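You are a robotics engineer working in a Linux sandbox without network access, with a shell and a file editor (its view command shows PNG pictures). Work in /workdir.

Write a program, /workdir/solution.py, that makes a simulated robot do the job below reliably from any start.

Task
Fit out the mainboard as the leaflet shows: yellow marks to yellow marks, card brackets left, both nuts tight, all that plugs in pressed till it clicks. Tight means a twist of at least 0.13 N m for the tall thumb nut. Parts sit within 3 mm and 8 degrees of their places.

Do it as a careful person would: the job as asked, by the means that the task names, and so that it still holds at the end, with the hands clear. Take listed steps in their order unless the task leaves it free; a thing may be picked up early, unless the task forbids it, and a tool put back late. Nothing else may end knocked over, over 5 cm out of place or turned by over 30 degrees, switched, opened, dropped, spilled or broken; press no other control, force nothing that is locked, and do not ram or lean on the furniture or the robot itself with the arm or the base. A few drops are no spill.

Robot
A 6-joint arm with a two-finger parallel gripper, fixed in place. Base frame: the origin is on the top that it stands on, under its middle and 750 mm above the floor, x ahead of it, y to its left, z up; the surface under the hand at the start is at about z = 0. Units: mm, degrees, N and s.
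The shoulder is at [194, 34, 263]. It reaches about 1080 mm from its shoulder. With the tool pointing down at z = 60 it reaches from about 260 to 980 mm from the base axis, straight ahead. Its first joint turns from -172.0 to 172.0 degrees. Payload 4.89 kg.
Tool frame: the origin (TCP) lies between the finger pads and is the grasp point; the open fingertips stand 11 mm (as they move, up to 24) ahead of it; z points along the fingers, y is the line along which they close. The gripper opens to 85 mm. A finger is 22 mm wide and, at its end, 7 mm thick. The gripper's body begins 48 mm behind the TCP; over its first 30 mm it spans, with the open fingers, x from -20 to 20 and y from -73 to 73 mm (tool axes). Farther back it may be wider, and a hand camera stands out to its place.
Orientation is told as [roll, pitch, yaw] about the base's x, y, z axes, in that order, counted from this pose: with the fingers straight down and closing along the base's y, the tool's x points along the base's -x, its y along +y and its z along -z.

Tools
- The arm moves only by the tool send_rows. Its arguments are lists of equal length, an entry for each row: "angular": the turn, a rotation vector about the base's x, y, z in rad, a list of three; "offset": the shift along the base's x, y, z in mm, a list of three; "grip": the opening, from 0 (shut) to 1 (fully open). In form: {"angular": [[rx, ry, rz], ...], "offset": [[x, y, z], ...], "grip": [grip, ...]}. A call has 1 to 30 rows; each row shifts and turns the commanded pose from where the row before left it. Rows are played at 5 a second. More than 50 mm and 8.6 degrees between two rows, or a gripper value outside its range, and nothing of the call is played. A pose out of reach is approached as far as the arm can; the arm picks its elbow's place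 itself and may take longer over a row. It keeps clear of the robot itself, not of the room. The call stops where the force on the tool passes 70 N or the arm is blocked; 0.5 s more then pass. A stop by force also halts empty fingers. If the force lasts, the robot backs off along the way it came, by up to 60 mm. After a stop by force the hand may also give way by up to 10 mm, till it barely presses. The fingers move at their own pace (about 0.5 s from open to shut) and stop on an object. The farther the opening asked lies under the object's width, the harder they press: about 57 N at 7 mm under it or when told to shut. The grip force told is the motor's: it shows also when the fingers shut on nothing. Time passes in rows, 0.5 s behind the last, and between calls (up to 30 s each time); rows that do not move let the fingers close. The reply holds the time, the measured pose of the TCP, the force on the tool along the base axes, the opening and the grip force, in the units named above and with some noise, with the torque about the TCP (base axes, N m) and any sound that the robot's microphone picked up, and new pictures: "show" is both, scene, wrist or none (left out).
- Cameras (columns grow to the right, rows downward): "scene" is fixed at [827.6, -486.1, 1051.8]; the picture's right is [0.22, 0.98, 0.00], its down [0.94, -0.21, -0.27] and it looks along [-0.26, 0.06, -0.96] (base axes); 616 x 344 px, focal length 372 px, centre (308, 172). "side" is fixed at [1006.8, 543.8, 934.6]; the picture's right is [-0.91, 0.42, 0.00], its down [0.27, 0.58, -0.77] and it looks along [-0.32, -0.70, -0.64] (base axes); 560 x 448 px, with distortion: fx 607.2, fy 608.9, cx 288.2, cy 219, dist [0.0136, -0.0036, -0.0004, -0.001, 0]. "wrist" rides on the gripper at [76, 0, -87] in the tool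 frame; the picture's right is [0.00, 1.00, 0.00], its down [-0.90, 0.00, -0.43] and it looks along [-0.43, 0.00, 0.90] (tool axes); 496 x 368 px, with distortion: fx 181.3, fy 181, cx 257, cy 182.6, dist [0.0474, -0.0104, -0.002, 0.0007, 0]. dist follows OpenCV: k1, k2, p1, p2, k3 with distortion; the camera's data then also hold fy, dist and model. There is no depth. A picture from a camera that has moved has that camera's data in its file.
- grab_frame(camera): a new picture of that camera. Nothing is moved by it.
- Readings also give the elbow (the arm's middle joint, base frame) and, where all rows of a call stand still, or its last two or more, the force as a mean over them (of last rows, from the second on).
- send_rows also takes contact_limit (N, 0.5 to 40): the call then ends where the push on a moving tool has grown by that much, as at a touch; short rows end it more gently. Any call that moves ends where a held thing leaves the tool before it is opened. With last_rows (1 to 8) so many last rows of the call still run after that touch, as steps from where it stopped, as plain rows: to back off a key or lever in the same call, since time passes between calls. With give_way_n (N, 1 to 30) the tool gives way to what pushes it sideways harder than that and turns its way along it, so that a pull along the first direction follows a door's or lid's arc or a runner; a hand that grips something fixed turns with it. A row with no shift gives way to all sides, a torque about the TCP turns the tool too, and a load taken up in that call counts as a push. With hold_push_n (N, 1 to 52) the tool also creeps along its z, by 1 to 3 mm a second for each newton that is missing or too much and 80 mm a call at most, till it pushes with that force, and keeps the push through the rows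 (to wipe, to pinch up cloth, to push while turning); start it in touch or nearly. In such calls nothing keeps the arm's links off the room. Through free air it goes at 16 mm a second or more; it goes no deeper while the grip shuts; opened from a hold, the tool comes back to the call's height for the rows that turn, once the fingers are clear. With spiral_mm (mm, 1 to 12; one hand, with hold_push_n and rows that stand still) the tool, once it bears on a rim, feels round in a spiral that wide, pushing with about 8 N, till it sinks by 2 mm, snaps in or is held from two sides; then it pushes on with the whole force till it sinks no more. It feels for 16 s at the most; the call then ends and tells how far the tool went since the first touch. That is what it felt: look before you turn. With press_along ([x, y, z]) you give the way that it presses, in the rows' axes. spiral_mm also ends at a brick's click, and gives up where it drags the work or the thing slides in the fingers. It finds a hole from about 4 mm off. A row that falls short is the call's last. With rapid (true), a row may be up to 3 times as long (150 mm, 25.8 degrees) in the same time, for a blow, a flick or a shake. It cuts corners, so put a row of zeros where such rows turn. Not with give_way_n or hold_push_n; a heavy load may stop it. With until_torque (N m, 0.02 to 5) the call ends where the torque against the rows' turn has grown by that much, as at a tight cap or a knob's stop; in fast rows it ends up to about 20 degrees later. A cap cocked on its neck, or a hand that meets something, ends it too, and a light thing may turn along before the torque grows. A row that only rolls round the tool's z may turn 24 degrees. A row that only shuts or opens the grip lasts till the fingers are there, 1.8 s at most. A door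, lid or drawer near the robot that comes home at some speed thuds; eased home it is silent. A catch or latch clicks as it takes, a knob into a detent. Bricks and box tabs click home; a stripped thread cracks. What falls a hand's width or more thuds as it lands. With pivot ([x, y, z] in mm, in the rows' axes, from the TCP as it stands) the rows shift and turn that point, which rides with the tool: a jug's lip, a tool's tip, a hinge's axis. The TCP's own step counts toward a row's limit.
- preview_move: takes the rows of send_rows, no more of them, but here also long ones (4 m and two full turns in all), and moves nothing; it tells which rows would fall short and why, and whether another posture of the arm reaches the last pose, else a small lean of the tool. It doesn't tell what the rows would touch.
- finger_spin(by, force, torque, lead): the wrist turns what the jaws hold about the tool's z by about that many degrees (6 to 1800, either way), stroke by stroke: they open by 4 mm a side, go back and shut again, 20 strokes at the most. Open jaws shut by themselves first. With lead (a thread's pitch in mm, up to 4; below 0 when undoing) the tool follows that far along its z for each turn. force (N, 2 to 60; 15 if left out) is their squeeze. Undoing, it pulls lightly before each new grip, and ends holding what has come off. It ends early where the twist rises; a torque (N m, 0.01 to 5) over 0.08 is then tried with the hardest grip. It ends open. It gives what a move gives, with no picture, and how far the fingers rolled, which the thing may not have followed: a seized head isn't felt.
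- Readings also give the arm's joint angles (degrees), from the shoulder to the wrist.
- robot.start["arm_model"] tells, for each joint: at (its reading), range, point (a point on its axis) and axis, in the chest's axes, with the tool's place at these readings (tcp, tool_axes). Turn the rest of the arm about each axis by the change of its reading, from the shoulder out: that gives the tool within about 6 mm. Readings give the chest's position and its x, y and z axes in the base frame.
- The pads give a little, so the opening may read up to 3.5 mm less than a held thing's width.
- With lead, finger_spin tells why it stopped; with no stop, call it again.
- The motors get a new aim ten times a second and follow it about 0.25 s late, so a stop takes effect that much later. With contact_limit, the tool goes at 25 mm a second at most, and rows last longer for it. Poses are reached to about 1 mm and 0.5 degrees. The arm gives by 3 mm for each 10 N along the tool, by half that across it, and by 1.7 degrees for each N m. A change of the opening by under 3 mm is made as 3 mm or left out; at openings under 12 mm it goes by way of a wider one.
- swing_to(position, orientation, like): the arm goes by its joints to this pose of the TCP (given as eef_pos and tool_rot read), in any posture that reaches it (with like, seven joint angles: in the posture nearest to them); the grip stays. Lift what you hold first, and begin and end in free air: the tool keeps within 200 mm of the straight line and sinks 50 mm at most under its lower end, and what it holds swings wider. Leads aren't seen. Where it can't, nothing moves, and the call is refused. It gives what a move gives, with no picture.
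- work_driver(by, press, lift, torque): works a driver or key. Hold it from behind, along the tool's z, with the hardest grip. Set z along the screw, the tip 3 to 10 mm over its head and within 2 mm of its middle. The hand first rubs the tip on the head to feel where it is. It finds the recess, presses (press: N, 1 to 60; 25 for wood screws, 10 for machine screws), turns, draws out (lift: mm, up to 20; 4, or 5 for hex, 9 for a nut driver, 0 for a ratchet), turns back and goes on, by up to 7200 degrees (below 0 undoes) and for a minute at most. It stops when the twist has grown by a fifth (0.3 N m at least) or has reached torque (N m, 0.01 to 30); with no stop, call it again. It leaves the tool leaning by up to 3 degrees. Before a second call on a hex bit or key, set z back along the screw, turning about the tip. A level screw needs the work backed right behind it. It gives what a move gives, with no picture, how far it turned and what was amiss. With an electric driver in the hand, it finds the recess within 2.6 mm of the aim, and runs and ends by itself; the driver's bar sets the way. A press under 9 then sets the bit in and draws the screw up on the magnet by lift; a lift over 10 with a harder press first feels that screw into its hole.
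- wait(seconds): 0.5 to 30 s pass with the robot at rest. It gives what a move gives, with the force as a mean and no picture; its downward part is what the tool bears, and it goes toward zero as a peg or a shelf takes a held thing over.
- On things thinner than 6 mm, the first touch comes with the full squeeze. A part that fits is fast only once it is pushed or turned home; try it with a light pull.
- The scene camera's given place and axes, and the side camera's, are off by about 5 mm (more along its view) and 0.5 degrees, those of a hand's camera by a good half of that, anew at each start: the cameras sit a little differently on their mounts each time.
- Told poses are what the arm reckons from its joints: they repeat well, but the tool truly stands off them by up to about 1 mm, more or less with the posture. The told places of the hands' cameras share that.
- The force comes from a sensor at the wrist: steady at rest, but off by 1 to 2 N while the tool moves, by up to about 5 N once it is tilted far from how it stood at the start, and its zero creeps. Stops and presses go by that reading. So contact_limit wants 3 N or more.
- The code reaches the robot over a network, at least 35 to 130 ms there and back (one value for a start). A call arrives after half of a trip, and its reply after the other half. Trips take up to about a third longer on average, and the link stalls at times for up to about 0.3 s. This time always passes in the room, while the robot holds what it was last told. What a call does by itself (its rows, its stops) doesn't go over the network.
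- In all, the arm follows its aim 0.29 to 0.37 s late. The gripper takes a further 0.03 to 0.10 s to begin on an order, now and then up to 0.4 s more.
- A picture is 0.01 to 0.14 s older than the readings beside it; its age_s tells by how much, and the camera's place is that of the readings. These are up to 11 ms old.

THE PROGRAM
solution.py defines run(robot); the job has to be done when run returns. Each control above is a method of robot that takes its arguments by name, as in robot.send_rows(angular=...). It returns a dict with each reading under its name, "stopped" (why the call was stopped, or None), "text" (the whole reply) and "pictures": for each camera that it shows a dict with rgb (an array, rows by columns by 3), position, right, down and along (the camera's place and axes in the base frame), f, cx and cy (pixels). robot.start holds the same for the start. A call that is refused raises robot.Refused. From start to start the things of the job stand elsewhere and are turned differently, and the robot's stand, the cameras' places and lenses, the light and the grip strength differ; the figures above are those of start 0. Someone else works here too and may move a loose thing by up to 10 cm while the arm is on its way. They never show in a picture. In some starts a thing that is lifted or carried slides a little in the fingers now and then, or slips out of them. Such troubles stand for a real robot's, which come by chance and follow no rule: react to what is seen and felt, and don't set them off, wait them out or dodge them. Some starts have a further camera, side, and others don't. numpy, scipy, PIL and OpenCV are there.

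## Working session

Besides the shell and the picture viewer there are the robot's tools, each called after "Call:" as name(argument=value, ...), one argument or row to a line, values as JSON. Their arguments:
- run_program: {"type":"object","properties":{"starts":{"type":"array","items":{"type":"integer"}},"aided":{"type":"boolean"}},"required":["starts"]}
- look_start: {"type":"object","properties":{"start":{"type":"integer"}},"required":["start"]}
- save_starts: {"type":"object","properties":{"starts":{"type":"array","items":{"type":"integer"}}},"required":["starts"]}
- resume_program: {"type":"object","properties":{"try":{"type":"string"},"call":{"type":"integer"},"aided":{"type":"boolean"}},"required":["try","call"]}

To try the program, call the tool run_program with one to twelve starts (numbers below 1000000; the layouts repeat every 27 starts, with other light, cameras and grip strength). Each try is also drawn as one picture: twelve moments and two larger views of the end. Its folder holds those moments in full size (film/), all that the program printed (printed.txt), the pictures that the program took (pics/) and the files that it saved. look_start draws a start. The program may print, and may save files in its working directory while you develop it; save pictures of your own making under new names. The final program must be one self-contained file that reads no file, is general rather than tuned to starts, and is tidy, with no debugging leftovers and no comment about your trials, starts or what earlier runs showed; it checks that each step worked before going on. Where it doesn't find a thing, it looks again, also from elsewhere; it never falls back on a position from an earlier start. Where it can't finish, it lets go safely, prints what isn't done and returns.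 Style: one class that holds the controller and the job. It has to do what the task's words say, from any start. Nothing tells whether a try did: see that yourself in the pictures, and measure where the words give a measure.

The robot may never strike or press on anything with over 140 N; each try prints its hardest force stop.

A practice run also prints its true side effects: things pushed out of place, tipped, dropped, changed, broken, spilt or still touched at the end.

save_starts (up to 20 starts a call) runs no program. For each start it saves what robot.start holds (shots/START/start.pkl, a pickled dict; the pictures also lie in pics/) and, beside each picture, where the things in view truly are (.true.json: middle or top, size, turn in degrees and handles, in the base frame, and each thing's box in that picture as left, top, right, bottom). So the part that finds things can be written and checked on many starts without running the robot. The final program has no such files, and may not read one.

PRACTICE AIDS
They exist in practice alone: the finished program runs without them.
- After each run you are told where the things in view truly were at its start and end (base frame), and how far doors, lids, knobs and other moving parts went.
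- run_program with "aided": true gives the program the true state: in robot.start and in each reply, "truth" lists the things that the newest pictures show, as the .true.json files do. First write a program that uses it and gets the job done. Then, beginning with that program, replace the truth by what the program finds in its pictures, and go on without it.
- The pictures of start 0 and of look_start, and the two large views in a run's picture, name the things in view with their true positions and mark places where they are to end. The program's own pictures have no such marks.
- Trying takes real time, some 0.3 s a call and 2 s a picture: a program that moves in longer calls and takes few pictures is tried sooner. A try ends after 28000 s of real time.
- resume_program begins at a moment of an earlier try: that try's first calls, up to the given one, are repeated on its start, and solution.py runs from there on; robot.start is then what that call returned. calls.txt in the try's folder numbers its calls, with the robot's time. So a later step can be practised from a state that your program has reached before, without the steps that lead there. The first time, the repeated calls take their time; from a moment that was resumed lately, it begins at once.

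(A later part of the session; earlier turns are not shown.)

```bash
cd /workdir; cat ends.py; cat pv.py; cat src/f_seeing.py
```

```text
"ends.py out run...: the last two board pictures of each run side by side"
import sys,glob,cv2,numpy as np
from PIL import Image
out=[]
for r in sys.argv[2:]:
    im=Image.open(f'runs/{r}/film.png').convert('RGB'); a=np.array(im.crop((690,600,1230,1000)))
    fs=sorted(glob.glob(f'runs/{r}/pics/*_wrist.png'))
    b=cv2.resize(np.array(Image.open(fs[-3]).convert('RGB'))[20:300,60:438],(540,400),interpolation=cv2.INTER_CUBIC)
    t=np.vstack([a,b]); cv2.putText(t,r,(5,420),0,.7,(255,0,0),2); out.append(t)
Image.fromarray(np.hstack(out)).save(sys.argv[1])
"pv.py run n n n... -> v/a.png: wrist pictures by number"
import sys,cv2,numpy as np
from PIL import Image
r=sys.argv[1]; ims=[]
for n in sys.argv[2:]:
    a=np.array(Image.open(f'runs/{r}/pics/{int(n):03d}_wrist.png').convert('RGB')); a=cv2.resize(a,None,fx=1.25,fy=1.25,interpolation=cv2.INTER_CUBIC)
    cv2.putText(a,n,(5,25),0,.8,(255,0,0),2); ims.append(a)
while len(ims)%3: ims.append(ims[0]*0)
Image.fromarray(np.vstack([np.hstack(ims[i:i+3]) for i in range(0,len(ims),3)])).save('v/a.png')

    # ------------------------------------------------------------ looking

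    def look_from(self, tool):
        """A picture from the hand camera, with the tool at rest at a pose."""
        view = make_view(self.travel(tool, show="wrist")["pictures"]["wrist"], self.gain)
        view.told, view.tool = view.pose, self.tool
        view.pose = view.told @ self.mount
        view.blockers = [Record(model=hand(round(self.width)), pose=self.tool)]
        return view

    def look_at(self, point, height, slant=0.0, yaw=None, sideways=0.0):
        """Looks at a point from a height above it, slanting that far off the vertical."""
        yaw = heading(-self.tool[:3, 0]) if yaw is None else yaw
        slants = {tilt: np.clip(slant, tilt - 8, tilt + 34) for tilt in (0, 12, -12, 24, -24, 36)}
        choices = [(abs(swing) / 60 + abs(tilt) / 10 + rise / 25 + abs(slants[tilt] - slant) / 4,
                    swing, tilt, rise)
                   for swing in range(-180, 180, 30) for tilt in slants for rise in (0, 25, 50, 100)]
        for _, swing, tilt, rise in sorted(choices):
            tool, aside = aimed(yaw + swing, tilt), np.tan(np.radians(slants[tilt]))
            eye = point + (height + rise) * carry(turn("z", yaw + swing), (-aside, sideways, 1))
            tool[:3, 3] = eye - carry(tool, CAMERA_SPOT)
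            if self.room_for(tool, self.opening) > 14:
                return self.look_from(tool)
        raise Setback("no place to look from")

    def others(self, part=None):
        """Everything but the part that may stand in the way of a look."""
        return [thing for thing in self.fixtures + self.parts
                if thing is not part and thing.pose is not None and thing.model is not LEAFLET_SPACE]

    def furnish(self, mat):
        self.mat = mat
        self.fixtures = ([Record(model=LEAFLET_SPACE, pose=mat @ LEAFLET_FOOT), self.board]
                         + [Record(model=model, pose=mat) for model in [MAT] + HOLDERS])

    def set_board(self, pose):
        self.board.pose = pose
        for part in self.parts:
            if part.seat is not None:
                part.pose = pose @ part.seat

    def find_mat(self):
        """Finds the mat roughly with the fixed camera, or else by looking all round."""
        self.glide(self.lifted(self.tool, 380))
        view = make_view(self.robot.start["pictures"]["scene"])
        for bearing in (0, -45, 45, 90, None):
            found = match(view, BENCH, UP * MAT_THICKNESS, 950, 12)
            if found.score > 0.55:
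                return self.furnish(found.pose)
            if bearing is not None:
                view = self.look_from(turn("z", bearing) @ shift(560, 0, 480) @ aimed(180, -25))
        raise Setback("the mat was not found")

    def find_board(self):
        """Finds the holders and the board from high up, and takes the mat's blue as a colour gauge."""
        for x, y in ((0, -40), (150, -120), (-150, 0)):
            view = self.look_at(carry(self.mat, (x, y, 0)), 450, 10, heading(-self.mat[:3, 1]))
            colours = sample(view.image, project(view, carry(self.mat, lattice(1, 0.04) * MAT.half + MAT.middle)))
            ranked = colours[np.argsort((colours[:, 0] - colours[:, 2]) / (colours.sum(1) + 30))]
            gain = COLOURS["mat"] / np.median(ranked[:len(ranked) // 3], 0)
            self.gain, view.image = self.gain * gain, np.float32(view.image * gain)
            turns = [turn("z", yaw) for yaw in (0, -1.5, 1.5)]
            doubt = [4, 4, 0.01, 0.01, 0.01, 1]
            slabs = search([view], SLABS, [self.mat @ t for t in turns], lattice(40, 3), doubt)
            rough = match(view, BOARD, carry(slabs.pose, UP * CARD_LEVEL), 160, 4).pose
            turns += [turn("z", yaw) @ t for yaw in (90, 180, 270) for t in turns]
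            board = search([view], BOARD, [rough @ t for t in turns], lattice(14, 2), doubt)
            if min(slabs.merit, board.merit) > 0.3:
                self.set_board(board.pose)
                return self.furnish(slabs.pose)
        raise Setback("the board was not found")

    def feel_level(self):
        """Touches a bare spot of the board to learn how high everything lies."""
        spot = carry(self.board.pose, (0, -80, fingertip(0)))
        self.opening = 0.0
        self.travel(shift(*spot + 14 * UP) @ aimed(heading(-self.tool[:3, 0])))
        if not self.lower(22, 4):
            raise Setback("the board was not felt")
        error = shift(z=self.tool[2, 3] - spot[2])
        self.glide(shift(z=40) @ self.aim)
        self.board.pose = error @ self.board.pose
        self.furnish(error @ self.mat)

    def survey(self, aside=0.0):
        """Pictures of the whole mat, from a height that clears all that may be on it."""
        self.opening = FULL_OPENING
        return [self.look_at(carry(self.mat, (x + aside, y + aside, 0)), 250, 0, heading(-self.mat[:3, 1]))
                for number, x in enumerate((470, 290, 110, -120, -330))
                for y in (125, -65, -255)[::1 if number % 2 else -1]]

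    def picture_board(self):
        """Keeps two pictures of the board as it is, to tell later what has fallen on it."""
        self.opening, middle = FULL_OPENING, self.board.pose[:3, 3]
        views = [self.look_at(middle + x * self.mat[:3, 0], 240, 14, heading(-self.mat[:3, 1])) for x in (55, -55)]
        if not self.popped:
            self.board_pictures = views

    def board_changes(self):
        return [mark_changes(self.look_from(before.tool), before, self.board.pose[2, 3])
                for before in self.board_pictures]

    def get_bearings(self):
        self.find_mat()
        self.find_board()
        self.feel_level()
        self.opening = FULL_OPENING
        middle = self.board.pose[:3, 3]
        around = [self.look_at(middle, 165, 12, heading(self.mat[:3, 0]) - yaw)
                  for yaw in (0, 90, 180, 270)]
        views = self.survey()
        found = calibrate(around + nearest(views, middle, 4), self.board.pose)
        if found.score < 0.4:
            raise Setback("the hand camera could not be calibrated")
        self.mount, self.board.pose = found.mount, found.pose
        for view in around + views:
            view.pose = view.told @ self.mount
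        self.furnish(fit_edges(views, SLABS, self.mat, [4, 4, 0.01, 0.01, 0.01, 1], (5, 3, 2)).pose)
        self.parts = [Record(kind=kind, model=kind.model, pose=self.mat @ home if kind.homes else None,
                             seat=None, last_seen=None, pressed=False, moves=0, shoves=0, searches=0,
                             duds=[], fumbles=[])
                      for kind in LEAFLET_ORDER for home in kind.homes or kind.seats]
        self.take_stock(views, [part for part in self.parts if part.pose is None])
        self.picture_board()

    def take_stock(self, views, wanted):
        """Checks that the loose parts lie where expected; looks for those that don't, and the wanted."""
        loose = wanted + [part for part in self.parts if part.seat is None and part.pose is not None]
        for part in loose:
            if part.pose is not None and (near := nearest(views, centre(part), 3)):
                fit = search(near, part.model, [part.pose], lattice(6, 1.5), [2, 2, 0.5, 0.5, 0.5, 3],
                             self.others(part))
                part.last_seen = part.pose
                part.pose = keep_roll(part, fit.pose) if fit.merit > SURE else None
        for kind in sorted(LEAFLET_ORDER, key=lambda kind: -kind.model.radius):
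            if lost := [part for part in loose if part.kind is kind and part.pose is None]:
                self.look_for(lost, views)

    def find_again(self, part):
        """Looks for a part that has gone astray: on the board, where it was last seen, and all over."""
        self.opening = FULL_OPENING
        self.look_for([part], self.board_changes())
        if part.pose is None and part.last_seen is not None:
            ground = carry(part.last_seen, part.model.middle) * (1, 1, 0) + UP * self.mat[2, 3]
            views = [self.look_at(ground, 215, slant, sideways=sideways)
                     for slant, sideways in ((-8, 0.3), (22, 0.3), (22, -0.3), (-8, -0.3))]
            self.look_for([part], views)
        if part.pose is None:
            self.take_stock(self.survey(SURVEY_OFFSETS[part.searches]), [part])
        if part.pose is None:
            part.searches += 1
            raise Setback("it was not found")

    def look_for(self, lost, views):
        """Searches the views for parts of one kind, and looks closely at what seems to be one.

        First come the kind's own places, then the spots that show something unknown. Parts that
        lean askew are looked for last. A doubtful find is taken only if there is no better one.
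        """
        kind, others = lost[0].kind, self.others()
        model, reach = kind.model, min(4 + 0.4 * kind.model.radius, 24)
        if "new" not in views[0].cache:
            spots = odd_spots(views, self.mat, others, model.radius)
        elif not (spots := new_spots(views, self.board.pose, model.radius)):
            return
        spots = sorted((spot for spot in spots if nearest(views, spot[1], 1)),
                       key=lambda spot: 3 * self.doubt(lost[0], spot[1]) - spot[0])

        def trials(askew):
            for spot in [] if askew else self.vacant(self.places(kind)):
                yield spot[:3, 3], [spot @ spin for spin in spins(kind)[:kind.ways or 1]], lattice(5, 1)
            for _, spot in spots[:3 if askew else 14]:
                shifts = lattice(reach, 2 + askew * model.radius / 30,
                                 self.levels(spot, reach + model.radius / 2))
                yield spot, [resting_on(model, pose, spot) for pose in lying_poses(kind, askew)], shifts

        doubtful = []
        for askew in (False, True):
            fits = []
            for spot, poses, shifts in trials(askew):
                near = nearest(views, spot + UP * model.half[2], 3)
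                if near and sum(fit.merit > SURE + 0.15 for fit in fits) < len(lost):
                    fit = search(near, model, poses, shifts, LOOSE, others, 6, askew)
                    fit.merit -= self.doubt(lost[0], spot) + 0.1 * (not self.rests(kind, fit.pose))
                    fits.append(fit)
            for fit in sorted(fits, key=lambda fit: -fit.merit)[:len(lost) + 1]:
                if lost and fit.merit > SURE - 0.2 and (merit := self.inspect(lost[-1], fit.pose)):
                    merit -= self.doubt(lost[-1], centre(lost[-1]))
                    if merit > SURE + 0.03:
                        lost.pop()
                    else:
                        doubtful.append(Record(merit=merit, pose=lost[-1].pose))
                        lost[-1].pose = None
        for fit in sorted(doubtful, key=lambda fit: -fit.merit):
            if lost and fit.merit > SURE - 0.08 and self.rests(kind, fit.pose):
                lost.pop().pose = fit.pose

    def doubt(self, part, point):
        """What speaks against a lost part being at a point: the way there, and vain tries."""
        way = 0 if part.last_seen is None else length((point - part.last_seen[:3, 3])[:2])
        vain = sum(length((point - dud)[:2]) < 12 for dud in part.duds)
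        return min(max(way - 60, 0) / 1000, 0.08) + 0.06 * vain

    def places(self, kind):
        """Where parts of a kind are kept or belong."""
        return [self.mat @ home for home in kind.homes] + [self.board.pose @ seat for seat in kind.seats]

    def vacant(self, places):
        """Those of the places where no part is."""
        taken = [part.pose[:3, 3] for part in self.parts if part.pose is not None]
        return [spot for spot in places if all(length(spot[:3, 3] - other) > 2.5 for other in taken)]

    def levels(self, spot, reach):
        """The heights over a spot at which there is something for a part to lie on."""
        heights = np.arange(-8, 80, 1.0)
        columns = spot + lattice(reach, reach / 8)[:, None] + heights[:, None] * UP
        solid = self.gaps(columns.reshape(-1, 3), reach=1).reshape(-1, len(heights)) < 0.5
        tops = np.where(solid, heights, heights[0]).max(1)
        found = []
        while len(tops) and len(found) < 4:
            values, counts = np.unique(tops, return_counts=True)
            found.append(values[counts.argmax()])
            tops = tops[np.abs(tops - found[-1]) > 3.5]
        return found

    def rests(self, kind, pose, skip=None):
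        """Whether a part would neither hover nor stick in anything."""
        if any(self.overlaps(kind.model, pose, part) for part in self.parts if part is not skip):
            return False
        if lean(pose) < 12 and any(length(pose[:2, 3] - spot[:2, 3]) < 4 for spot in self.places(kind)):
            return True
        points = carry(pose, kind.model.skin)
        return self.gaps(points + 3.5 * UP, skip).min() > -1.8 and self.gaps(points, skip).min() < 3.5

    def overlaps(self, model, pose, part):
        return (part.pose is not None and part is not self.held
                and length(centre(part) - carry(pose, model.middle)) < model.radius + part.model.radius
                and parting(model, part.model, inverse(pose) @ part.pose) < -3.6)

    def levelled(self, part, pose):
        """A flat part's pose, laid level on the ground if it lies nearly so and the ground is even."""
        middle = carry(pose, part.model.middle)
        swing = Rotation.align_vectors([UP * np.sign(pose[2, 2])], [pose[:3, 2]])[0].as_rotvec(degrees=True)
        rise = part.model.half[2] + 2 - self.gaps(middle[None] + 2 * UP, part)[0]
        level = nudged(pose, np.r_[0, 0, rise, swing], middle)
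        even = self.gaps(carry(level, part.model.skin) + UP, part).min() > 0
        return level if even and length(swing) < 15 and abs(rise) < 3 else pose

    def examine(self, part, pose, known):
        """The best fit of a part near a pose, in close pictures from three sides."""
        part.pose, kind, model = pose, part.kind, part.model
        middle = centre(part)
        self.opening = FULL_OPENING
        views = [self.look_at(middle, 135 + model.radius / 2, slant, sideways=sideways)
                 for slant, sideways in ((0, 0.45), (28, 0), (0, -0.45))]
        if np.abs(carry(inverse(self.board.pose), middle)[:2]).max() < BOARD.half[0]:
            views += self.board_changes()
        others = self.others(part)
        poses = [pose] if known else [pose @ spin for spin in lookalikes(kind)]
        fit = search(views, model, poses, lattice(4, 1, (-2, 0, 2)), LOOSE, others, len(poses))
        if known and kind.play:
            fit.pose = keep_roll(part, fit.pose, True)
        foot, step = middle * (1, 1, 0) + UP * carry(pose, model.corners)[:, 2].min(), 2 + model.radius / 40
        for askew in (False, True):
            if fit.merit < SURE + 0.12 or not known and not askew and lean(fit.pose) > 135:
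                poses = [shift(*middle) @ lying if askew else resting_on(model, lying, foot)
                         for lying in lying_poses(kind, askew)]
                shifts = lattice(3 * step, step, step * np.arange(-2, 3)) if askew else lattice(
                    10, 1.5, (-3, 0, 3))
                other = search(views, model, poses, shifts, LOOSE, others, 6, askew)
                if other.rank > fit.rank + 0.03:
                    fit, known = other, False
        return Record(**vars(fit), views=views, known=known, moved=length(carry(fit.pose, model.middle) - middle))

    def inspect(self, part, pose, known=False):
        """Looks closely at where a part seems to lie, and tells how sure it is there (0: it isn't).

        known: it was put there, so that its turn about its own axis is no question.
        """
        kind, fit = part.kind, self.examine(part, pose, known)
        if fit.moved > 12 and fit.merit > SURE - 0.1:
            fit = self.examine(part, fit.pose, False)
        pose = (plus_side_up(fit.views, fit.pose) if kind is CELL
                else skirts_found(fit.views, fit.pose) if kind is FAN else upright(kind, fit.pose))
        twin = any(self.overlaps(kind.model, pose, other) for other in self.parts
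                   if other.kind is kind and other is not part)
        if twin or fit.merit < (SURE - 0.03 if self.rests(kind, pose, part) else SURE + 0.2):
            part.pose = None
            return 0.0
        part.pose = self.levelled(part, pose) if kind.proud else pose
        if kind.play and not fit.known and lean(part.pose) < 15:
            self.look_under(part, fit.views)
        return fit.merit

    def look_under(self, part, views):
        """Finds from low down how the plug under a standing round part is turned."""
        first = heading(-self.tool[:3, 0])
        low = [self.look_at(part.pose[:3, 3], 58, 66, first + yaw) for yaw in (-60, 0, 60)]
        poses = [part.pose @ turn("z", roll) for roll in range(0, 180, 12)]
        part.pose = search(views + low, part.model, poses, lattice(0, 1), [1, 1, 1, 2, 2, 8],
                           self.others(part), len(poses)).pose

    def board_in(self, view):
        """Where the board lies as one picture shows it, which cancels that picture's own error."""
        parts = [part for part in self.parts if part.pose is not None]
        doubt = [1.5, 1.5, 0.3, 0.1, 0.1, 0.4]
        fit = fit_edges([view], BOARD, self.board.pose, doubt, (4, 2, 1.5), parts)
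        if fit.score < 0.5:
            wider = search([view], BOARD, [self.board.pose], lattice(26, 1.5), doubt, parts)
            fit = wider if wider.score > fit.score + 0.1 else fit
        if fit.score < 0.4:
            self.find_board()
            raise Setback("the board has been moved")
        self.set_board(place(*fit.pose[:2, 3], self.board.pose[2, 3], heading(fit.pose[:3, 0])))
        return fit.pose

    def look_in_hand(self, tool, slack):
        """Measures, from a pose, how the held part sits in the fingers, and returns the view."""
        part, view = self.held, self.look_from(tool)
        part.pose = self.tool @ part.in_hand
        fit = fit_in_hand(view, part.model, part.pose, carry(self.tool, part.pivot), slack,
                          self.others(part))
        part.pose = keep_roll(part, fit.pose, bool(part.kind.play))
        part.in_hand = inverse(self.tool) @ part.pose
        return view

    def sits(self, part, seat, way=2.0, angle=5.0):
        """Looks whether a part is in the seat that it was put in."""
        self.opening = FULL_OPENING
        view = self.look_at(centre(part), 130 + part.model.radius / 2, 15)
        goal = self.board_in(view) @ seat
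        fit = search([view], part.model, [goal], lattice(3, 0.75), [1.5, 1.5, 0.5, 2, 2, 3],
                     self.others(part))
        if fit.score > 0.45 and is_at(part.kind, fit.pose, goal, 0.6 * way, 0.6 * angle):
            return True
        return self.inspect(part, goal, known=True) > 0 and is_at(part.kind, part.pose, goal, way, angle)
```

```bash
cd /workdir; cat src/g_handling.py
```

```text
    # ------------------------------------------------------------ planning

    def room_around(self, tool, grip, part):
        """The clearance of the fingers beside a part, both open and shut."""
        return min(self.room_for(tool, opening, part, reach=6) for opening in (grip.width, grip.opening))

    def grips(self, part, pose, purpose, finger_gap=FINGER_GAP):
        """Ways to take a part that lies at a pose, to mount, stand or lay it."""
        kind, up = part.kind, pose[2, :3]
        gap, least_area = kind.gap, 25 if purpose == "mount" and not kind.proud else 3.5
        for grip in pinches(kind, up, purpose):
            if purpose == "lay" and kind.bladed and not self.is_halfway(part, grip.top):
                continue
            grip.opening = min(grip.width + 2 * finger_gap, FULL_OPENING)
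            for rise in (0.1, 0.4, 1, 2, 3, None):
                tool = pose @ grip.pose
                grip.room = self.room_around(tool, grip, part)
                if rise is None or not -12 < grip.room < gap:
                    break
                grip.pose = backed_off(grip.pose, up, gap - grip.room + rise)
            area = len(pad_contact(part.model, grip.pose, grip.width)) / 4 if grip.room >= gap else 0
            if (area > least_area and posture(self.base, shift(z=HOVER) @ tool).spare > 8
                    and parting(part.model, hand(round(grip.opening)), grip.pose) > 1.5):
                swing = abs(posture(self.base, tool).roll - posture(self.base, self.tool).roll)
                grip.merit += min(grip.room, 4) + 1.5 * np.log(min(area, 100)) - 30 / area - swing / 400
                yield grip

    def fumbled(self, part, grip):
        """How often a grip like this one has failed on the part since it was last moved."""
        return sum(abs(grip.width - other.width) < 2 and abs(grip.pose[:3, 1] @ other.pose[:3, 1]) > 0.97
                   for other in part.fumbles)

    def is_halfway(self, part, top):
        """Whether a part that stands with one of its axes upward can go from there into a seat."""
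        key = tuple(np.round(top))
        if key not in self.halfway:
            self.halfway[key] = bool(self.plan_mounting(part, [
                Record(**vars(grip), opening=grip.width + 2 * FINGER_GAP)
                for grip in pinches(part.kind, top, "mount")]))
        return self.halfway[key]

    def tips_room(self, part, pose, grips, finger_gap):
        """The clearance of the fingertips alone, for many grips at once."""
        tips = [carry(grip.pose, [(x, side * (grip.width / 2 + y), fingertip(grip.width)) for side in PAIR
                                  for x in (-11, 0, 11) for y in (0, finger_gap + 7)]) for grip in grips]
        return self.gaps(carry(pose, np.reshape(tips, (-1, 3))), part, 4).reshape(-1, 12).min(1)

    def rough_grips(self, part, finger_gap):
        """Ways to lift a part out of where it lies, the best first."""
        found = list(clamps(part.kind, part.pose[2, :3]))
        for grip in found:
            grip.merit -= 1.8 * self.fumbled(part, grip)
        found.sort(key=lambda grip: -grip.merit)
        for grip in compress(found, self.tips_room(part, part.pose, found, finger_gap) > 0.4):
            grip.opening = min(grip.width + 2 * finger_gap, FULL_OPENING)
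            tool = part.pose @ grip.pose
            grip.room = self.room_around(tool, grip, part)
            if grip.room > 0.4 and self.way_out(tool, grip.opening).room > 0.4:
                grip.merit += min(grip.room, 3) / 2
                yield grip

    def best_plan(self, part, grips, goals, then=()):
        """The best pair of a grip and one of the goals, as poses of the part, that go with it.

        then: purposes for one of which the part can be taken again from there.
        """
        best, outlooks = None, {}

        def leads_on(pose):
            key = tuple(np.round(np.r_[carry(pose, part.model.middle) / 5, 4 * pose[:3, 2],
                                       4 * pose[:3, 0] * bool(part.kind.ways)]))
            if key not in outlooks and len(outlooks) < 24:
                outlooks[key] = any(self.can_take(part, pose, purpose) for purpose in then)
            return outlooks.get(key)

        for grip in sorted(grips, key=lambda grip: -grip.merit):
            for goal in goals(grip):
                if best and best.merit >= grip.merit + goal.merit - 0.05:
                    break
                tool = goal.pose @ grip.pose
                arm = posture(self.base, shift(z=HOVER) @ tool)
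                if arm.spare < 8 or abs(arm.roll) > goal.roll:
                    continue
                room = self.room_around(tool, grip, part)
                merit = grip.merit + goal.merit + min(room - goal.room, 0)
                if room > 0.4 and (best is None or merit > best.merit) and (not then or leads_on(goal.pose)):
                    best = Record(grip=grip, goal=goal, merit=merit)
        return best

    def can_take(self, part, pose, purpose):
        grips = self.grips(part, pose, purpose)
        return any(self.plan_mounting(part, [grip]) if purpose == "mount" else True for grip in grips)

    def free_seats(self, kind):
        taken = [part.seat for part in self.parts if part.kind is kind and part.seat is not None]
        return [seat for seat in kind.seats if all(length((seat - other)[:3, 3]) > 5 for other in taken)]

    def plan_mounting(self, part, grips):
        """A plan to put the part into a free seat, the first one if that can be."""
        kind = part.kind
        goals = [Record(pose=shift(z=kind.proud) @ self.board.pose @ seat @ spin, seat=seat @ spin,
                        merit=-4 * number, room=4, roll=100 if kind is NUT else 160)
                 for number, seat in enumerate(self.free_seats(kind)) for spin in spins(kind)]
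        return self.best_plan(part, grips, lambda grip: goals)

    def free_spots(self, part):
        """The best few places on the mat to put a part down, each with its merit."""
        grid = np.stack(np.meshgrid(np.arange(-450, 451, 5), np.arange(-230, 151, 5), [0]), -1)[:, :, 0]
        grid = carry(self.mat, grid)
        low, high = (5 * ndimage.distance_transform_edt(np.pad(self.gaps(
            grid.reshape(-1, 3) + z * UP, part, 12).reshape(grid.shape[:2]) > 8.5, 1))[1:-1, 1:-1]
                     for z in (9, 32))
        merits = (np.minimum(high, 110) / 35 + np.minimum(low, 60) / 40 - length(grid - centre(part)) / 250
                  - np.maximum(length((grid - self.base)[..., :2]) - EASY_REACH, 0) / 50)
        merits[low < min(part.model.half.min() + 12, 30)] = -np.inf
        spots = []
        while len(spots) < 8 and np.isfinite(merits.max()):
            index = np.unravel_index(merits.argmax(), merits.shape)
            spots.append((merits[index], grid[index]))
            merits[length(grid - grid[index]) < 35] = -np.inf
        return spots

    def room_to_fall(self, part, pose):
        """The share of the ground that is free mat, where a thin part may topple to."""
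        across = pose[:3, np.argmin(part.model.half)]
        if not (part.kind.bladed or part.kind.proud) or abs(across[2]) > 0.9:
            return 1.0
        way = unit(across * (1, 1, 0))
        foot = carry(pose, part.model.middle) * (1, 1, 0) + UP * (self.mat[2, 3] + 10)
        points = foot + np.outer(np.linspace(-2, 2, 13) * part.model.radius, way)
        on_mat = distance(MAT.solids, carry(inverse(self.mat), points)) < 10.1
        return float(np.mean(on_mat & (self.gaps(points, part, 12) > 9)))

    def plan_setting_down(self, part, grips, then=()):
        """A plan to leave the part on a free spot of the mat."""
        model, spots = part.model, self.free_spots(part)

        def goals(grip):
            level = np.eye(4)
            level[:3, :3] = Rotation.align_vectors([UP], [grip.top])[0].as_matrix()
            level = level @ shift(*-model.middle)
            lowest = min(carry(level, model.corners)[:, 2].min(),
                         carry(level @ grip.pose, finger_corners(grip.width))[:, 2].min() - 1)
            poses = [(merit, place(*spot - lowest * UP, yaw) @ level)
                     for merit, spot in spots for yaw in range(0, 360, 30)]
            ranked = sorted(((merit + 4 * self.room_to_fall(part, pose), pose) for merit, pose in poses),
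                            key=lambda entry: -entry[0])
            return (Record(pose=pose, seat=None, merit=merit, room=1, roll=160) for merit, pose in ranked
                    if self.gaps(carry(pose, model.skin) + 6 * UP, part, 8).min() > 5.5)

        return self.best_plan(part, sorted(grips, key=lambda grip: -grip.merit)[:12], goals, then)

    def plan_for(self, part):
        """The next move for a part: into its seat if it can be, else a step toward that, if any."""
        steps = ([("lay", "mount")] if part.kind.bladed
                 else [("stand", "mount"), ("lay",) if part.kind.proud else ("lay", "stand")])
        self.halfway = {}
        for purpose, *then in [("mount",)] + steps:
            for finger_gap in (FINGER_GAP, LEAST_GAP):
                grips = [grip for grip in self.grips(part, part.pose, purpose, finger_gap)
                         if self.fumbled(part, grip) < 3
                         and self.way_out(part.pose @ grip.pose, grip.opening).room > 0.3]
                if plan := (self.plan_mounting(part, grips) if purpose == "mount"
                            else self.plan_setting_down(part, grips, then)):
                    return plan
        for finger_gap in (FINGER_GAP, LEAST_GAP):
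            grips = [grip for grip in islice(self.rough_grips(part, finger_gap), 12) if grip.merit > 0]
            for then in (["mount"] + [step[0] for step in steps], ()):
                if plan := self.plan_setting_down(part, grips, then):
                    return plan
        return None

    def plan_shove(self, part):
        """Where the shut fingers start and how far they go, to push a hemmed-in part into the open."""
        points = carry(part.pose, part.kind.dense)
        grips = sorted(clamps(part.kind, part.pose[2, :3]), key=lambda grip: -grip.merit)[::8]
        merits, pushes = np.array([grip.merit for grip in grips]), []
        snag = min(self.gaps(points + UP, part, 2).min(), 0) - 0.8
        for yaw in heading(part.pose[:3, np.argmax(part.model.half)]) + np.arange(0, 360, 30):
            way, best = turn("z", yaw)[:3, 0], Record(merit=-9.0, yaw=yaw, far=10)
            for far in range(10, 51, 10):
                moved = shift(*way * far) @ part.pose
                if self.gaps(points + UP + way * far, part, 2).min() < snag:
                    break
                free = self.tips_room(part, moved, grips, FINGER_GAP) > 0.8
                merit = np.log(np.exp(merits[free]).sum() + 0.01) - far / 100
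                inland = -distance(MAT.solids, carry(inverse(self.mat) @ moved, part.model.middle) * (1, 1, 0))
                if merit > best.merit and inland > -30:
                    best = Record(merit=merit, yaw=yaw, far=far)
            pushes.append(best)
        plans = []
        for push in sorted(pushes, key=lambda push: -push.merit):
            step = turn("z", push.yaw)[:3, 0] * (push.far + 6)
            for tool in pushers(points, push.yaw):
                if (self.room_for(tool, 0, reach=3) > 0.8 and self.way_out(tool, 0).room > 0.8
                        and all(self.room_for(shift(*step * share) @ tool, 0, part, reach=3) > 0.4
                                for share in (0.25, 0.5, 0.75))):
                    plans.append(Record(tool=tool, step=step))
                    break
            if len(plans) > part.shoves:
                break
        return plans[int(part.shoves) % len(plans)] if plans else None

    # ------------------------------------------------------------ handling

    def pick(self, part, grip):
        """Takes a part, after a last look at it from between the fingers."""
        approach = inverse(part.pose) @ self.way_out(part.pose @ grip.pose, grip.opening).end
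        wide = min(grip.opening + 22, FULL_OPENING)
        self.opening = wide if self.room_for(part.pose @ approach, wide, spare=-np.inf) > 2 else grip.opening
        part.last_seen = expected = part.pose
        fit = search([self.look_from(expected @ approach)], part.model, [expected], lattice(2, 0.5),
                     [1, 1, 0.3, 0.5, 0.5, 1.5], self.others(part))
        if fit.merit > SURE - 0.05:
            part.pose = keep_roll(part, fit.pose, bool(part.kind.play))
        elif self.inspect(part, expected, known=True) and is_at(part.kind, part.pose, expected, 1.5, 5):
            part.pose, self.opening = expected, grip.opening
            self.travel(expected @ approach)
        else:
            raise Setback("it is not where it was")
        part.pressed = False
        above, tool = part.pose @ approach, part.pose @ grip.pose
        feeling = 1.5 if part.kind.gap < 0 and grip.room < 0.7 and not grip.rough else 0.0
        self.opening = grip.opening
        part.fumbles.append(Record(**vars(grip)))
        self.follow([above] * 3 + self.line(above, shift(z=-feeling) @ tool, 4.5), contact_limit=6)
        if length(self.tool[:3, 3] - tool[:3, 3]) > 2.2 + feeling:
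            self.glide(above)
            self.inspect(part, part.pose)
            raise Setback("the fingers met something")
        self.set_opening((min(grip.width, 2 * part.model.half.min()) if grip.rough else grip.width) - SQUEEZE)
        if grip.rough and self.width > self.opening + 2:
            grip.width = self.width
        self.held, part.grip = part, grip
        miss, closing = difference(grip.pose, inverse(part.pose) @ self.tool), grip.pose[:3, 1]
        miss = np.r_[miss[:3] - closing * (miss[:3] @ closing), closing * (miss[3:] @ closing)]
        part.in_hand = inverse(nudged(grip.pose, miss))
        part.pivot = UP * (fingertip(grip.width) - 3) if grip.rough else pad_contact(
            part.model, grip.pose, grip.width).mean(0) * (1, 0, 1)
        if not self.holds(part):
            part.duds.append(centre(part))
            raise Setback("the grip has the wrong width")
        self.move(self.line(self.aim, shift(z=HOVER) @ self.aim, 12))
        part.fumbles = []

    def holds(self, part):
        return self.width > 0.8 and -3.5 < self.width - part.grip.width < 2.5

    def release(self):
        """Opens the fingers and draws them clear."""
        part = self.held
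        part.pose = part.last_seen = self.tool @ part.in_hand
        self.set_opening(part.grip.opening + max(self.width - part.grip.width, 0))
        self.held = None
        self.move(self.line(self.aim, self.way_out(self.aim, self.opening).end, 10))

    def set_down(self, part, pose):
        rough = part.grip.rough
        self.look_in_hand(shift(z=20 + 10 * rough) @ pose @ inverse(part.in_hand), 1.0 + rough)
        self.move(self.line(self.aim, shift(z=8 + 10 * rough) @ pose @ inverse(part.in_hand), 10))
        for _ in range(2):
            self.lower(45, 3.5)
            if self.miss(part, pose)[2] < 3:
                break
        self.release()
        ground = centre(part) * (1, 1, 0) + UP * self.mat[2, 3]
        if not self.inspect(part, resting_on(part.model, part.pose, ground), known=not rough):
            raise Setback("it did not stay where it was put")

    def shove(self, part):
        plan, before = self.plan_shove(part), centre(part)
        if not plan:
            self.distrust(part)
            raise Setback("there is no way to get at it")
        part.shoves, part.pressed, part.fumbles = part.shoves + 0.5, False, []
        self.opening = 0.0
        self.travel(self.way_out(plan.tool, 0).end)
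        if not self.glide(plan.tool, 4.5, contact_limit=5)["stopped"]:
            start = self.tool
            self.glide(shift(*plan.step) @ self.aim, 4.5, contact_limit=12)
            part.pose = shift(*(self.tool - start)[:3, 3] - 5 * unit(plan.step)) @ part.pose
            self.glide(shift(*-3 * unit(plan.step)) @ self.aim)
        self.glide(self.way_out(self.aim, 0).end, 10)
        part.last_seen = part.pose
        if (merit := self.inspect(part, part.pose)) and length(centre(part) - before) < 3:
            part.shoves += 0.5
            if merit < SURE + 0.3:
                self.distrust(part)

    def distrust(self, part):
        """Has a part looked for anew, as what was taken for it may be something else."""
        part.duds.append(centre(part))
        part.pose = None

    def miss(self, part, goal):
        """How far the held part stands off a pose."""
        return (self.tool @ part.in_hand - goal)[:3, 3]

    def line_up(self, part, goal):
        """Brings the held part to a pose, anew while it stands off it to the side."""
        tool = goal @ inverse(part.in_hand)
        self.move(self.line(self.aim, tool, 10))
        for _ in range(3):
            if length(self.miss(part, goal)[:2]) > 0.35:
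                self.move([shift(2, 2, 1) @ tool, tool])

    def insert(self, part, seat):
        """Lowers the held part into a seat by sight and feel, till it is safe to let go of it."""
        kind = part.kind
        for attempt, veer in enumerate((0, 0, 2, -2, 0)):
            above = shift(z=kind.mouth + 13) @ self.board.pose @ seat @ inverse(part.in_hand)
            slack = 1.0 if lean(above) < 150 else 0.6 if attempt else 0.3
            goal = self.board_in(self.look_in_hand(above, slack)) @ seat
            self.tare = self.force
            self.line_up(part, shift(z=kind.mouth + 3) @ goal @ turn("z", veer * kind.play))
            inside = self.feel_in(part, goal, 3 + min(attempt, 2))
            if kind.clicks and not kind.proud and -4 < self.miss(part, goal)[2] < kind.mouth + 5:
                inside = self.press_in(part, goal, inside, kind.stiff or attempt == 4)
            if self.clicked:
                return
            if not self.holds(part):
                raise Setback("it left the fingers")
            if inside:
                return
            rise = kind.mouth + 13 - self.miss(part, goal)[2]
            self.move(self.line(self.aim, shift(z=max(rise, 5)) @ self.aim, 10))
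        raise Setback("it would not go in")

    def feel_in(self, part, goal, spiral):
        """Goes down till the part bears, feels round where it bears on a rim, and tells if it is in."""
        kind = part.kind
        for _ in range(3):
            self.lower(self.miss(part, goal)[2] + 6, 4)
            height = self.miss(part, goal)[2]
            if (kind.inside - 3 * kind.clicks < height < kind.mouth + 5
                    and not kind.proud and not self.clicked):
                self.push(9, spiral_mm=spiral)
            if not kind.inside < self.miss(part, goal)[2] < height - 1 or kind.clicks:
                break
        return -4 < self.miss(part, goal)[2] < kind.inside

    def press_in(self, part, goal, inside, hard):
        """Pushes the held part home, and tells whether it may be let go though it has not clicked.

        The fan can run along the heat sink, and clicks only near the middle. A plug whose turn is in
        doubt is tried at several.
        """
        start, along = self.tool, goal[:3, 1]
        tries = [start]
        if part.kind is FAN and inside:
            tries = [shift(*along * (run - self.miss(part, goal) @ along)) @ start for run in (0, 1.5, -1.5)]
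        elif part.kind.play:
            tries += [nudged(start, np.r_[np.zeros(5), share * part.kind.play], (start @ part.in_hand)[:3, 3])
                      for share in (0.5, -0.5, 1, -1)]
        for tool in tries:
            if not self.clicked and tool is not start:
                self.glide(tool)
            if not self.clicked:
                self.push(28, 6)
        inside = hard and not self.clicked and (inside or self.is_caught())
        if inside and part.kind.stiff:
            self.push(42, 6)
        return inside

    def is_caught(self):
        """Whether the held part is stopped both ways along the closing line, as it is in a slot."""
        start, stops = self.aim, []
        for side in PAIR:
            aside = start @ shift(y=3 * side)
            stops.append(self.glide(aside, 1.0, contact_limit=3.5)["stopped"])
            self.glide(start)
        return all(stops)

    def tighten(self, part, goal):
        """Runs a nut down till the torque rises, and tells how far it was turned."""
        turned = 0.0
        for _ in range(7):
            reading = self.note(self.robot.finger_spin(by=1800, force=15, torque=NUT_TORQUE,
                                                       lead=THREAD_PITCH))
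            self.aim, self.opening, self.asked = self.tool, self.width, self.width
            turned += abs(reading.get("fingers rolled", 0))
            if "torque" in str(reading["stopped"]):
                return turned
            if self.width < part.grip.width - 4:
                break
            spin = turn("z", heading((inverse(goal) @ self.tool @ part.in_hand)[:3, 0]))
            self.glide(shift(z=2) @ goal @ spin @ inverse(part.in_hand))
        raise Setback("it did not get tight")

    def press_home(self, part):
        """Presses on the middle of a part with the fingers shut, and tells how high it still stands.

        A flat part that lies on the rim of its seat is slid round under them till it drops in.
        """
        kind = part.kind
        top = max(solid.middle[2] + solid.half[2] for solid in part.model.solids
                  if (np.abs(solid.middle) < solid.half)[:2].all())
        along = np.argmax(part.model.half[:2])

        def merit(tool):
            swing = abs(posture(self.base, tool).roll - posture(self.base, self.tool).roll)
            crosswise = kind.bladed * abs(tool[:3, 1] @ part.pose[:3, along])
            return min(self.room_for(tool, 0, part), 2) + crosswise - swing / 400

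        def height():
            return self.tool[2, 3] - tool[2, 3]

        tool = max((part.pose @ shift(z=top + fingertip(0)) @ aimed(yaw) for yaw in range(0, 360, 90)),
                   key=merit)
        self.opening = 0.0
        self.travel(shift(z=kind.mouth + 13) @ tool)
        self.tare = self.force
        for attempt, force in enumerate((30, 50, 61) if kind.stiff else (30, 30, 42)):
            if not self.lower(height() + 4, 4) or (not kind.clicks and height() < LEVEL_WITHIN):
                break
            if kind.proud and height() > LEVEL_WITHIN and (attempt or not kind.clicks):
                self.push(9, spiral_mm=2 + attempt)
            if kind.clicks and not self.clicked:
                self.push(force, 7)
            if self.clicked:
                break
        left = height()
        self.move(self.line(self.aim, shift(z=HOVER) @ self.aim))
        return left

    def mount_part(self, part, seat):
        self.insert(part, seat)
        turned = self.tighten(part, self.board.pose @ seat) if part.kind is NUT else 0
        self.release()
        self.make_sure(part, seat, turned)

    def make_sure(self, part, seat, turned=0.0):
        """Presses a part that has been let go of into its seat if need be, and checks that it is home."""
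        kind = part.kind
        part.pose, height = self.board.pose @ seat, 0.0
        if not self.clicked and (kind.clicks or kind.proud):
            height = self.press_home(part)
        if kind.clicks:
            home = self.clicked
        else:
            home = turned > 1000 or abs(height) < 1.5 * LEVEL_WITHIN and self.sits(part, seat)
        if not home:
            self.inspect(part, self.board.pose @ seat, known=True)
            raise Setback("it is not home")
        part.seat, part.pose = seat, self.board.pose @ seat
        self.picture_board()

    def let_go(self):
        """After a setback: puts down whatever is still in the fingers, and gets the hand clear."""
        part, self.opening = self.held, self.asked
        if part and self.holds(part):
            self.glide(self.lifted(self.aim, self.aim[2, 3] + 20), 10)
            part.pose = self.tool @ part.in_hand
            top = UP if lean(part.pose) < 30 else part.pose[2, :3]
            grip = Record(**vars(part.grip) | dict(pose=inverse(part.in_hand), top=top))
            with suppress(*self.troubles):
                if plan := self.plan_setting_down(part, [grip]):
                    self.set_down(part, plan.goal.pose)
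        if self.held:
            if self.holds(part):
                with suppress(Setback):
                    self.lower(200, 4)
            self.set_opening(max(part.grip.opening, self.width + 2 * LEAST_GAP))
            self.held, part.pose, part.last_seen = None, None, self.tool @ part.in_hand
        self.glide(self.lifted(self.aim, max(self.aim[2, 3], self.mat[2, 3] + 130)), 20)

    # ------------------------------------------------------------ the job

    def advance(self, part):
        """Takes a part one move nearer to its seat."""
        if part.pose is None:
            self.find_again(part)
        kind, self.clicked = part.kind, False
        if kind.proud and not part.pressed and is_at(kind, part.pose, self.board.pose @ kind.seats[0], 5, 15):
            part.pressed = True
            return self.make_sure(part, kind.seats[0])
        if not (plan := self.plan_for(part)):
            return self.shove(part)
        self.pick(part, plan.grip)
        if plan.goal.seat is None:
            return self.set_down(part, plan.goal.pose)
        return self.mount_part(part, plan.goal.seat)

    def install(self, part):
        """Mounts a part, starting over from where it lies after each setback."""
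        trouble = "it never came to lie right"
        while part.seat is None:
            if part.moves == ATTEMPTS or part.searches == len(SURVEY_OFFSETS):
                raise Setback(f"the {part.kind.name} could not be fitted: {trouble}")
            part.moves += 1
            try:
                self.advance(part)
            except self.troubles as setback:
                trouble = setback
                print(f"Setback with the {part.kind.name}: {setback}.")
                self.let_go()
            if self.popped:
                self.look_over()
        print(f"The {part.kind.name} is fitted.")

    def look_over(self):
        """Looks whether all that has clicked in still sits, and fits anew what has come off.

        If a catch was heard to pop and yet all seem in place, they are pressed home till one clicks.
        """
        popped, self.popped = self.popped, False
        fitted = [part for part in self.parts if part.seat is not None and part.kind.clicks]
        for part in fitted:
            if self.sits(part, part.seat, *TOLERANCE):
                part.pose = self.board.pose @ part.seat
            else:
                print(f"The {part.kind.name} has come off.")
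                part.seat, part.pressed = None, False
        loose = [part for part in fitted if part.seat is None]
        for part in loose:
            self.install(part)
        if popped and not loose:
            self.clicked = False
            for part in reversed(fitted):
                if not self.clicked:
                    self.press_home(part)

    def work(self):
        try:
            try:
                self.get_bearings()
            except self.troubles as setback:
                print(f"Looking round once more, as {setback}.")
                self.get_bearings()
            for part in self.parts:
                self.install(part)
            self.look_over()
            print("The mainboard is fitted out.")
        except self.troubles as setback:
            left = [part.kind.name for part in self.parts if part.seat is None] if self.parts else ["all parts"]
            print(f"Stopped, as {setback}. Not done: {', '.join(left) or 'the last check'}.")
        self.glide(self.lifted(self.aim, max(self.aim[2, 3], 260)))


def run(robot):
    MainboardJob(robot).work()
```

```bash
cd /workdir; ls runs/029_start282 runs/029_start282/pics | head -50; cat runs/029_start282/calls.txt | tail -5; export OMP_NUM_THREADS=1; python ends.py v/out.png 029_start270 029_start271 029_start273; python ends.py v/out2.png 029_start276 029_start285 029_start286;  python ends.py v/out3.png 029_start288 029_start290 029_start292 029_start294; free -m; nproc
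```

```text
runs/029_start282:
calls.txt
film
film.png
pics
printed.txt
solution.py

runs/029_start282/pics:
000_scene.json
000_scene.png
000_side.json
000_side.png
000_wrist.json
000_wrist.png
002_wrist.json
002_wrist.png
008_wrist.json
008_wrist.png
010_wrist.json
010_wrist.png
011_wrist.json
011_wrist.png
013_wrist.json
013_wrist.png
014_wrist.json
014_wrist.png
016_wrist.json
016_wrist.png
017_wrist.json
017_wrist.png
018_wrist.json
018_wrist.png
020_wrist.json
020_wrist.png
021_wrist.json
021_wrist.png
022_wrist.json
022_wrist.png
024_wrist.json
024_wrist.png
025_wrist.json
025_wrist.png
026_wrist.json
026_wrist.png
028_wrist.json
028_wrist.png
029_wrist.json
029_wrist.png
030_wrist.json
20 56.5 s send_rows
21 59.0 s send_rows
22 62.5 s send_rows
23 65.8 s send_rows
24 68.3 s send_rows
               total        used        free      shared  buff/cache   available
Mem:            3984         412        3451          13         360        3572
Swap:              0           0           0
1
```

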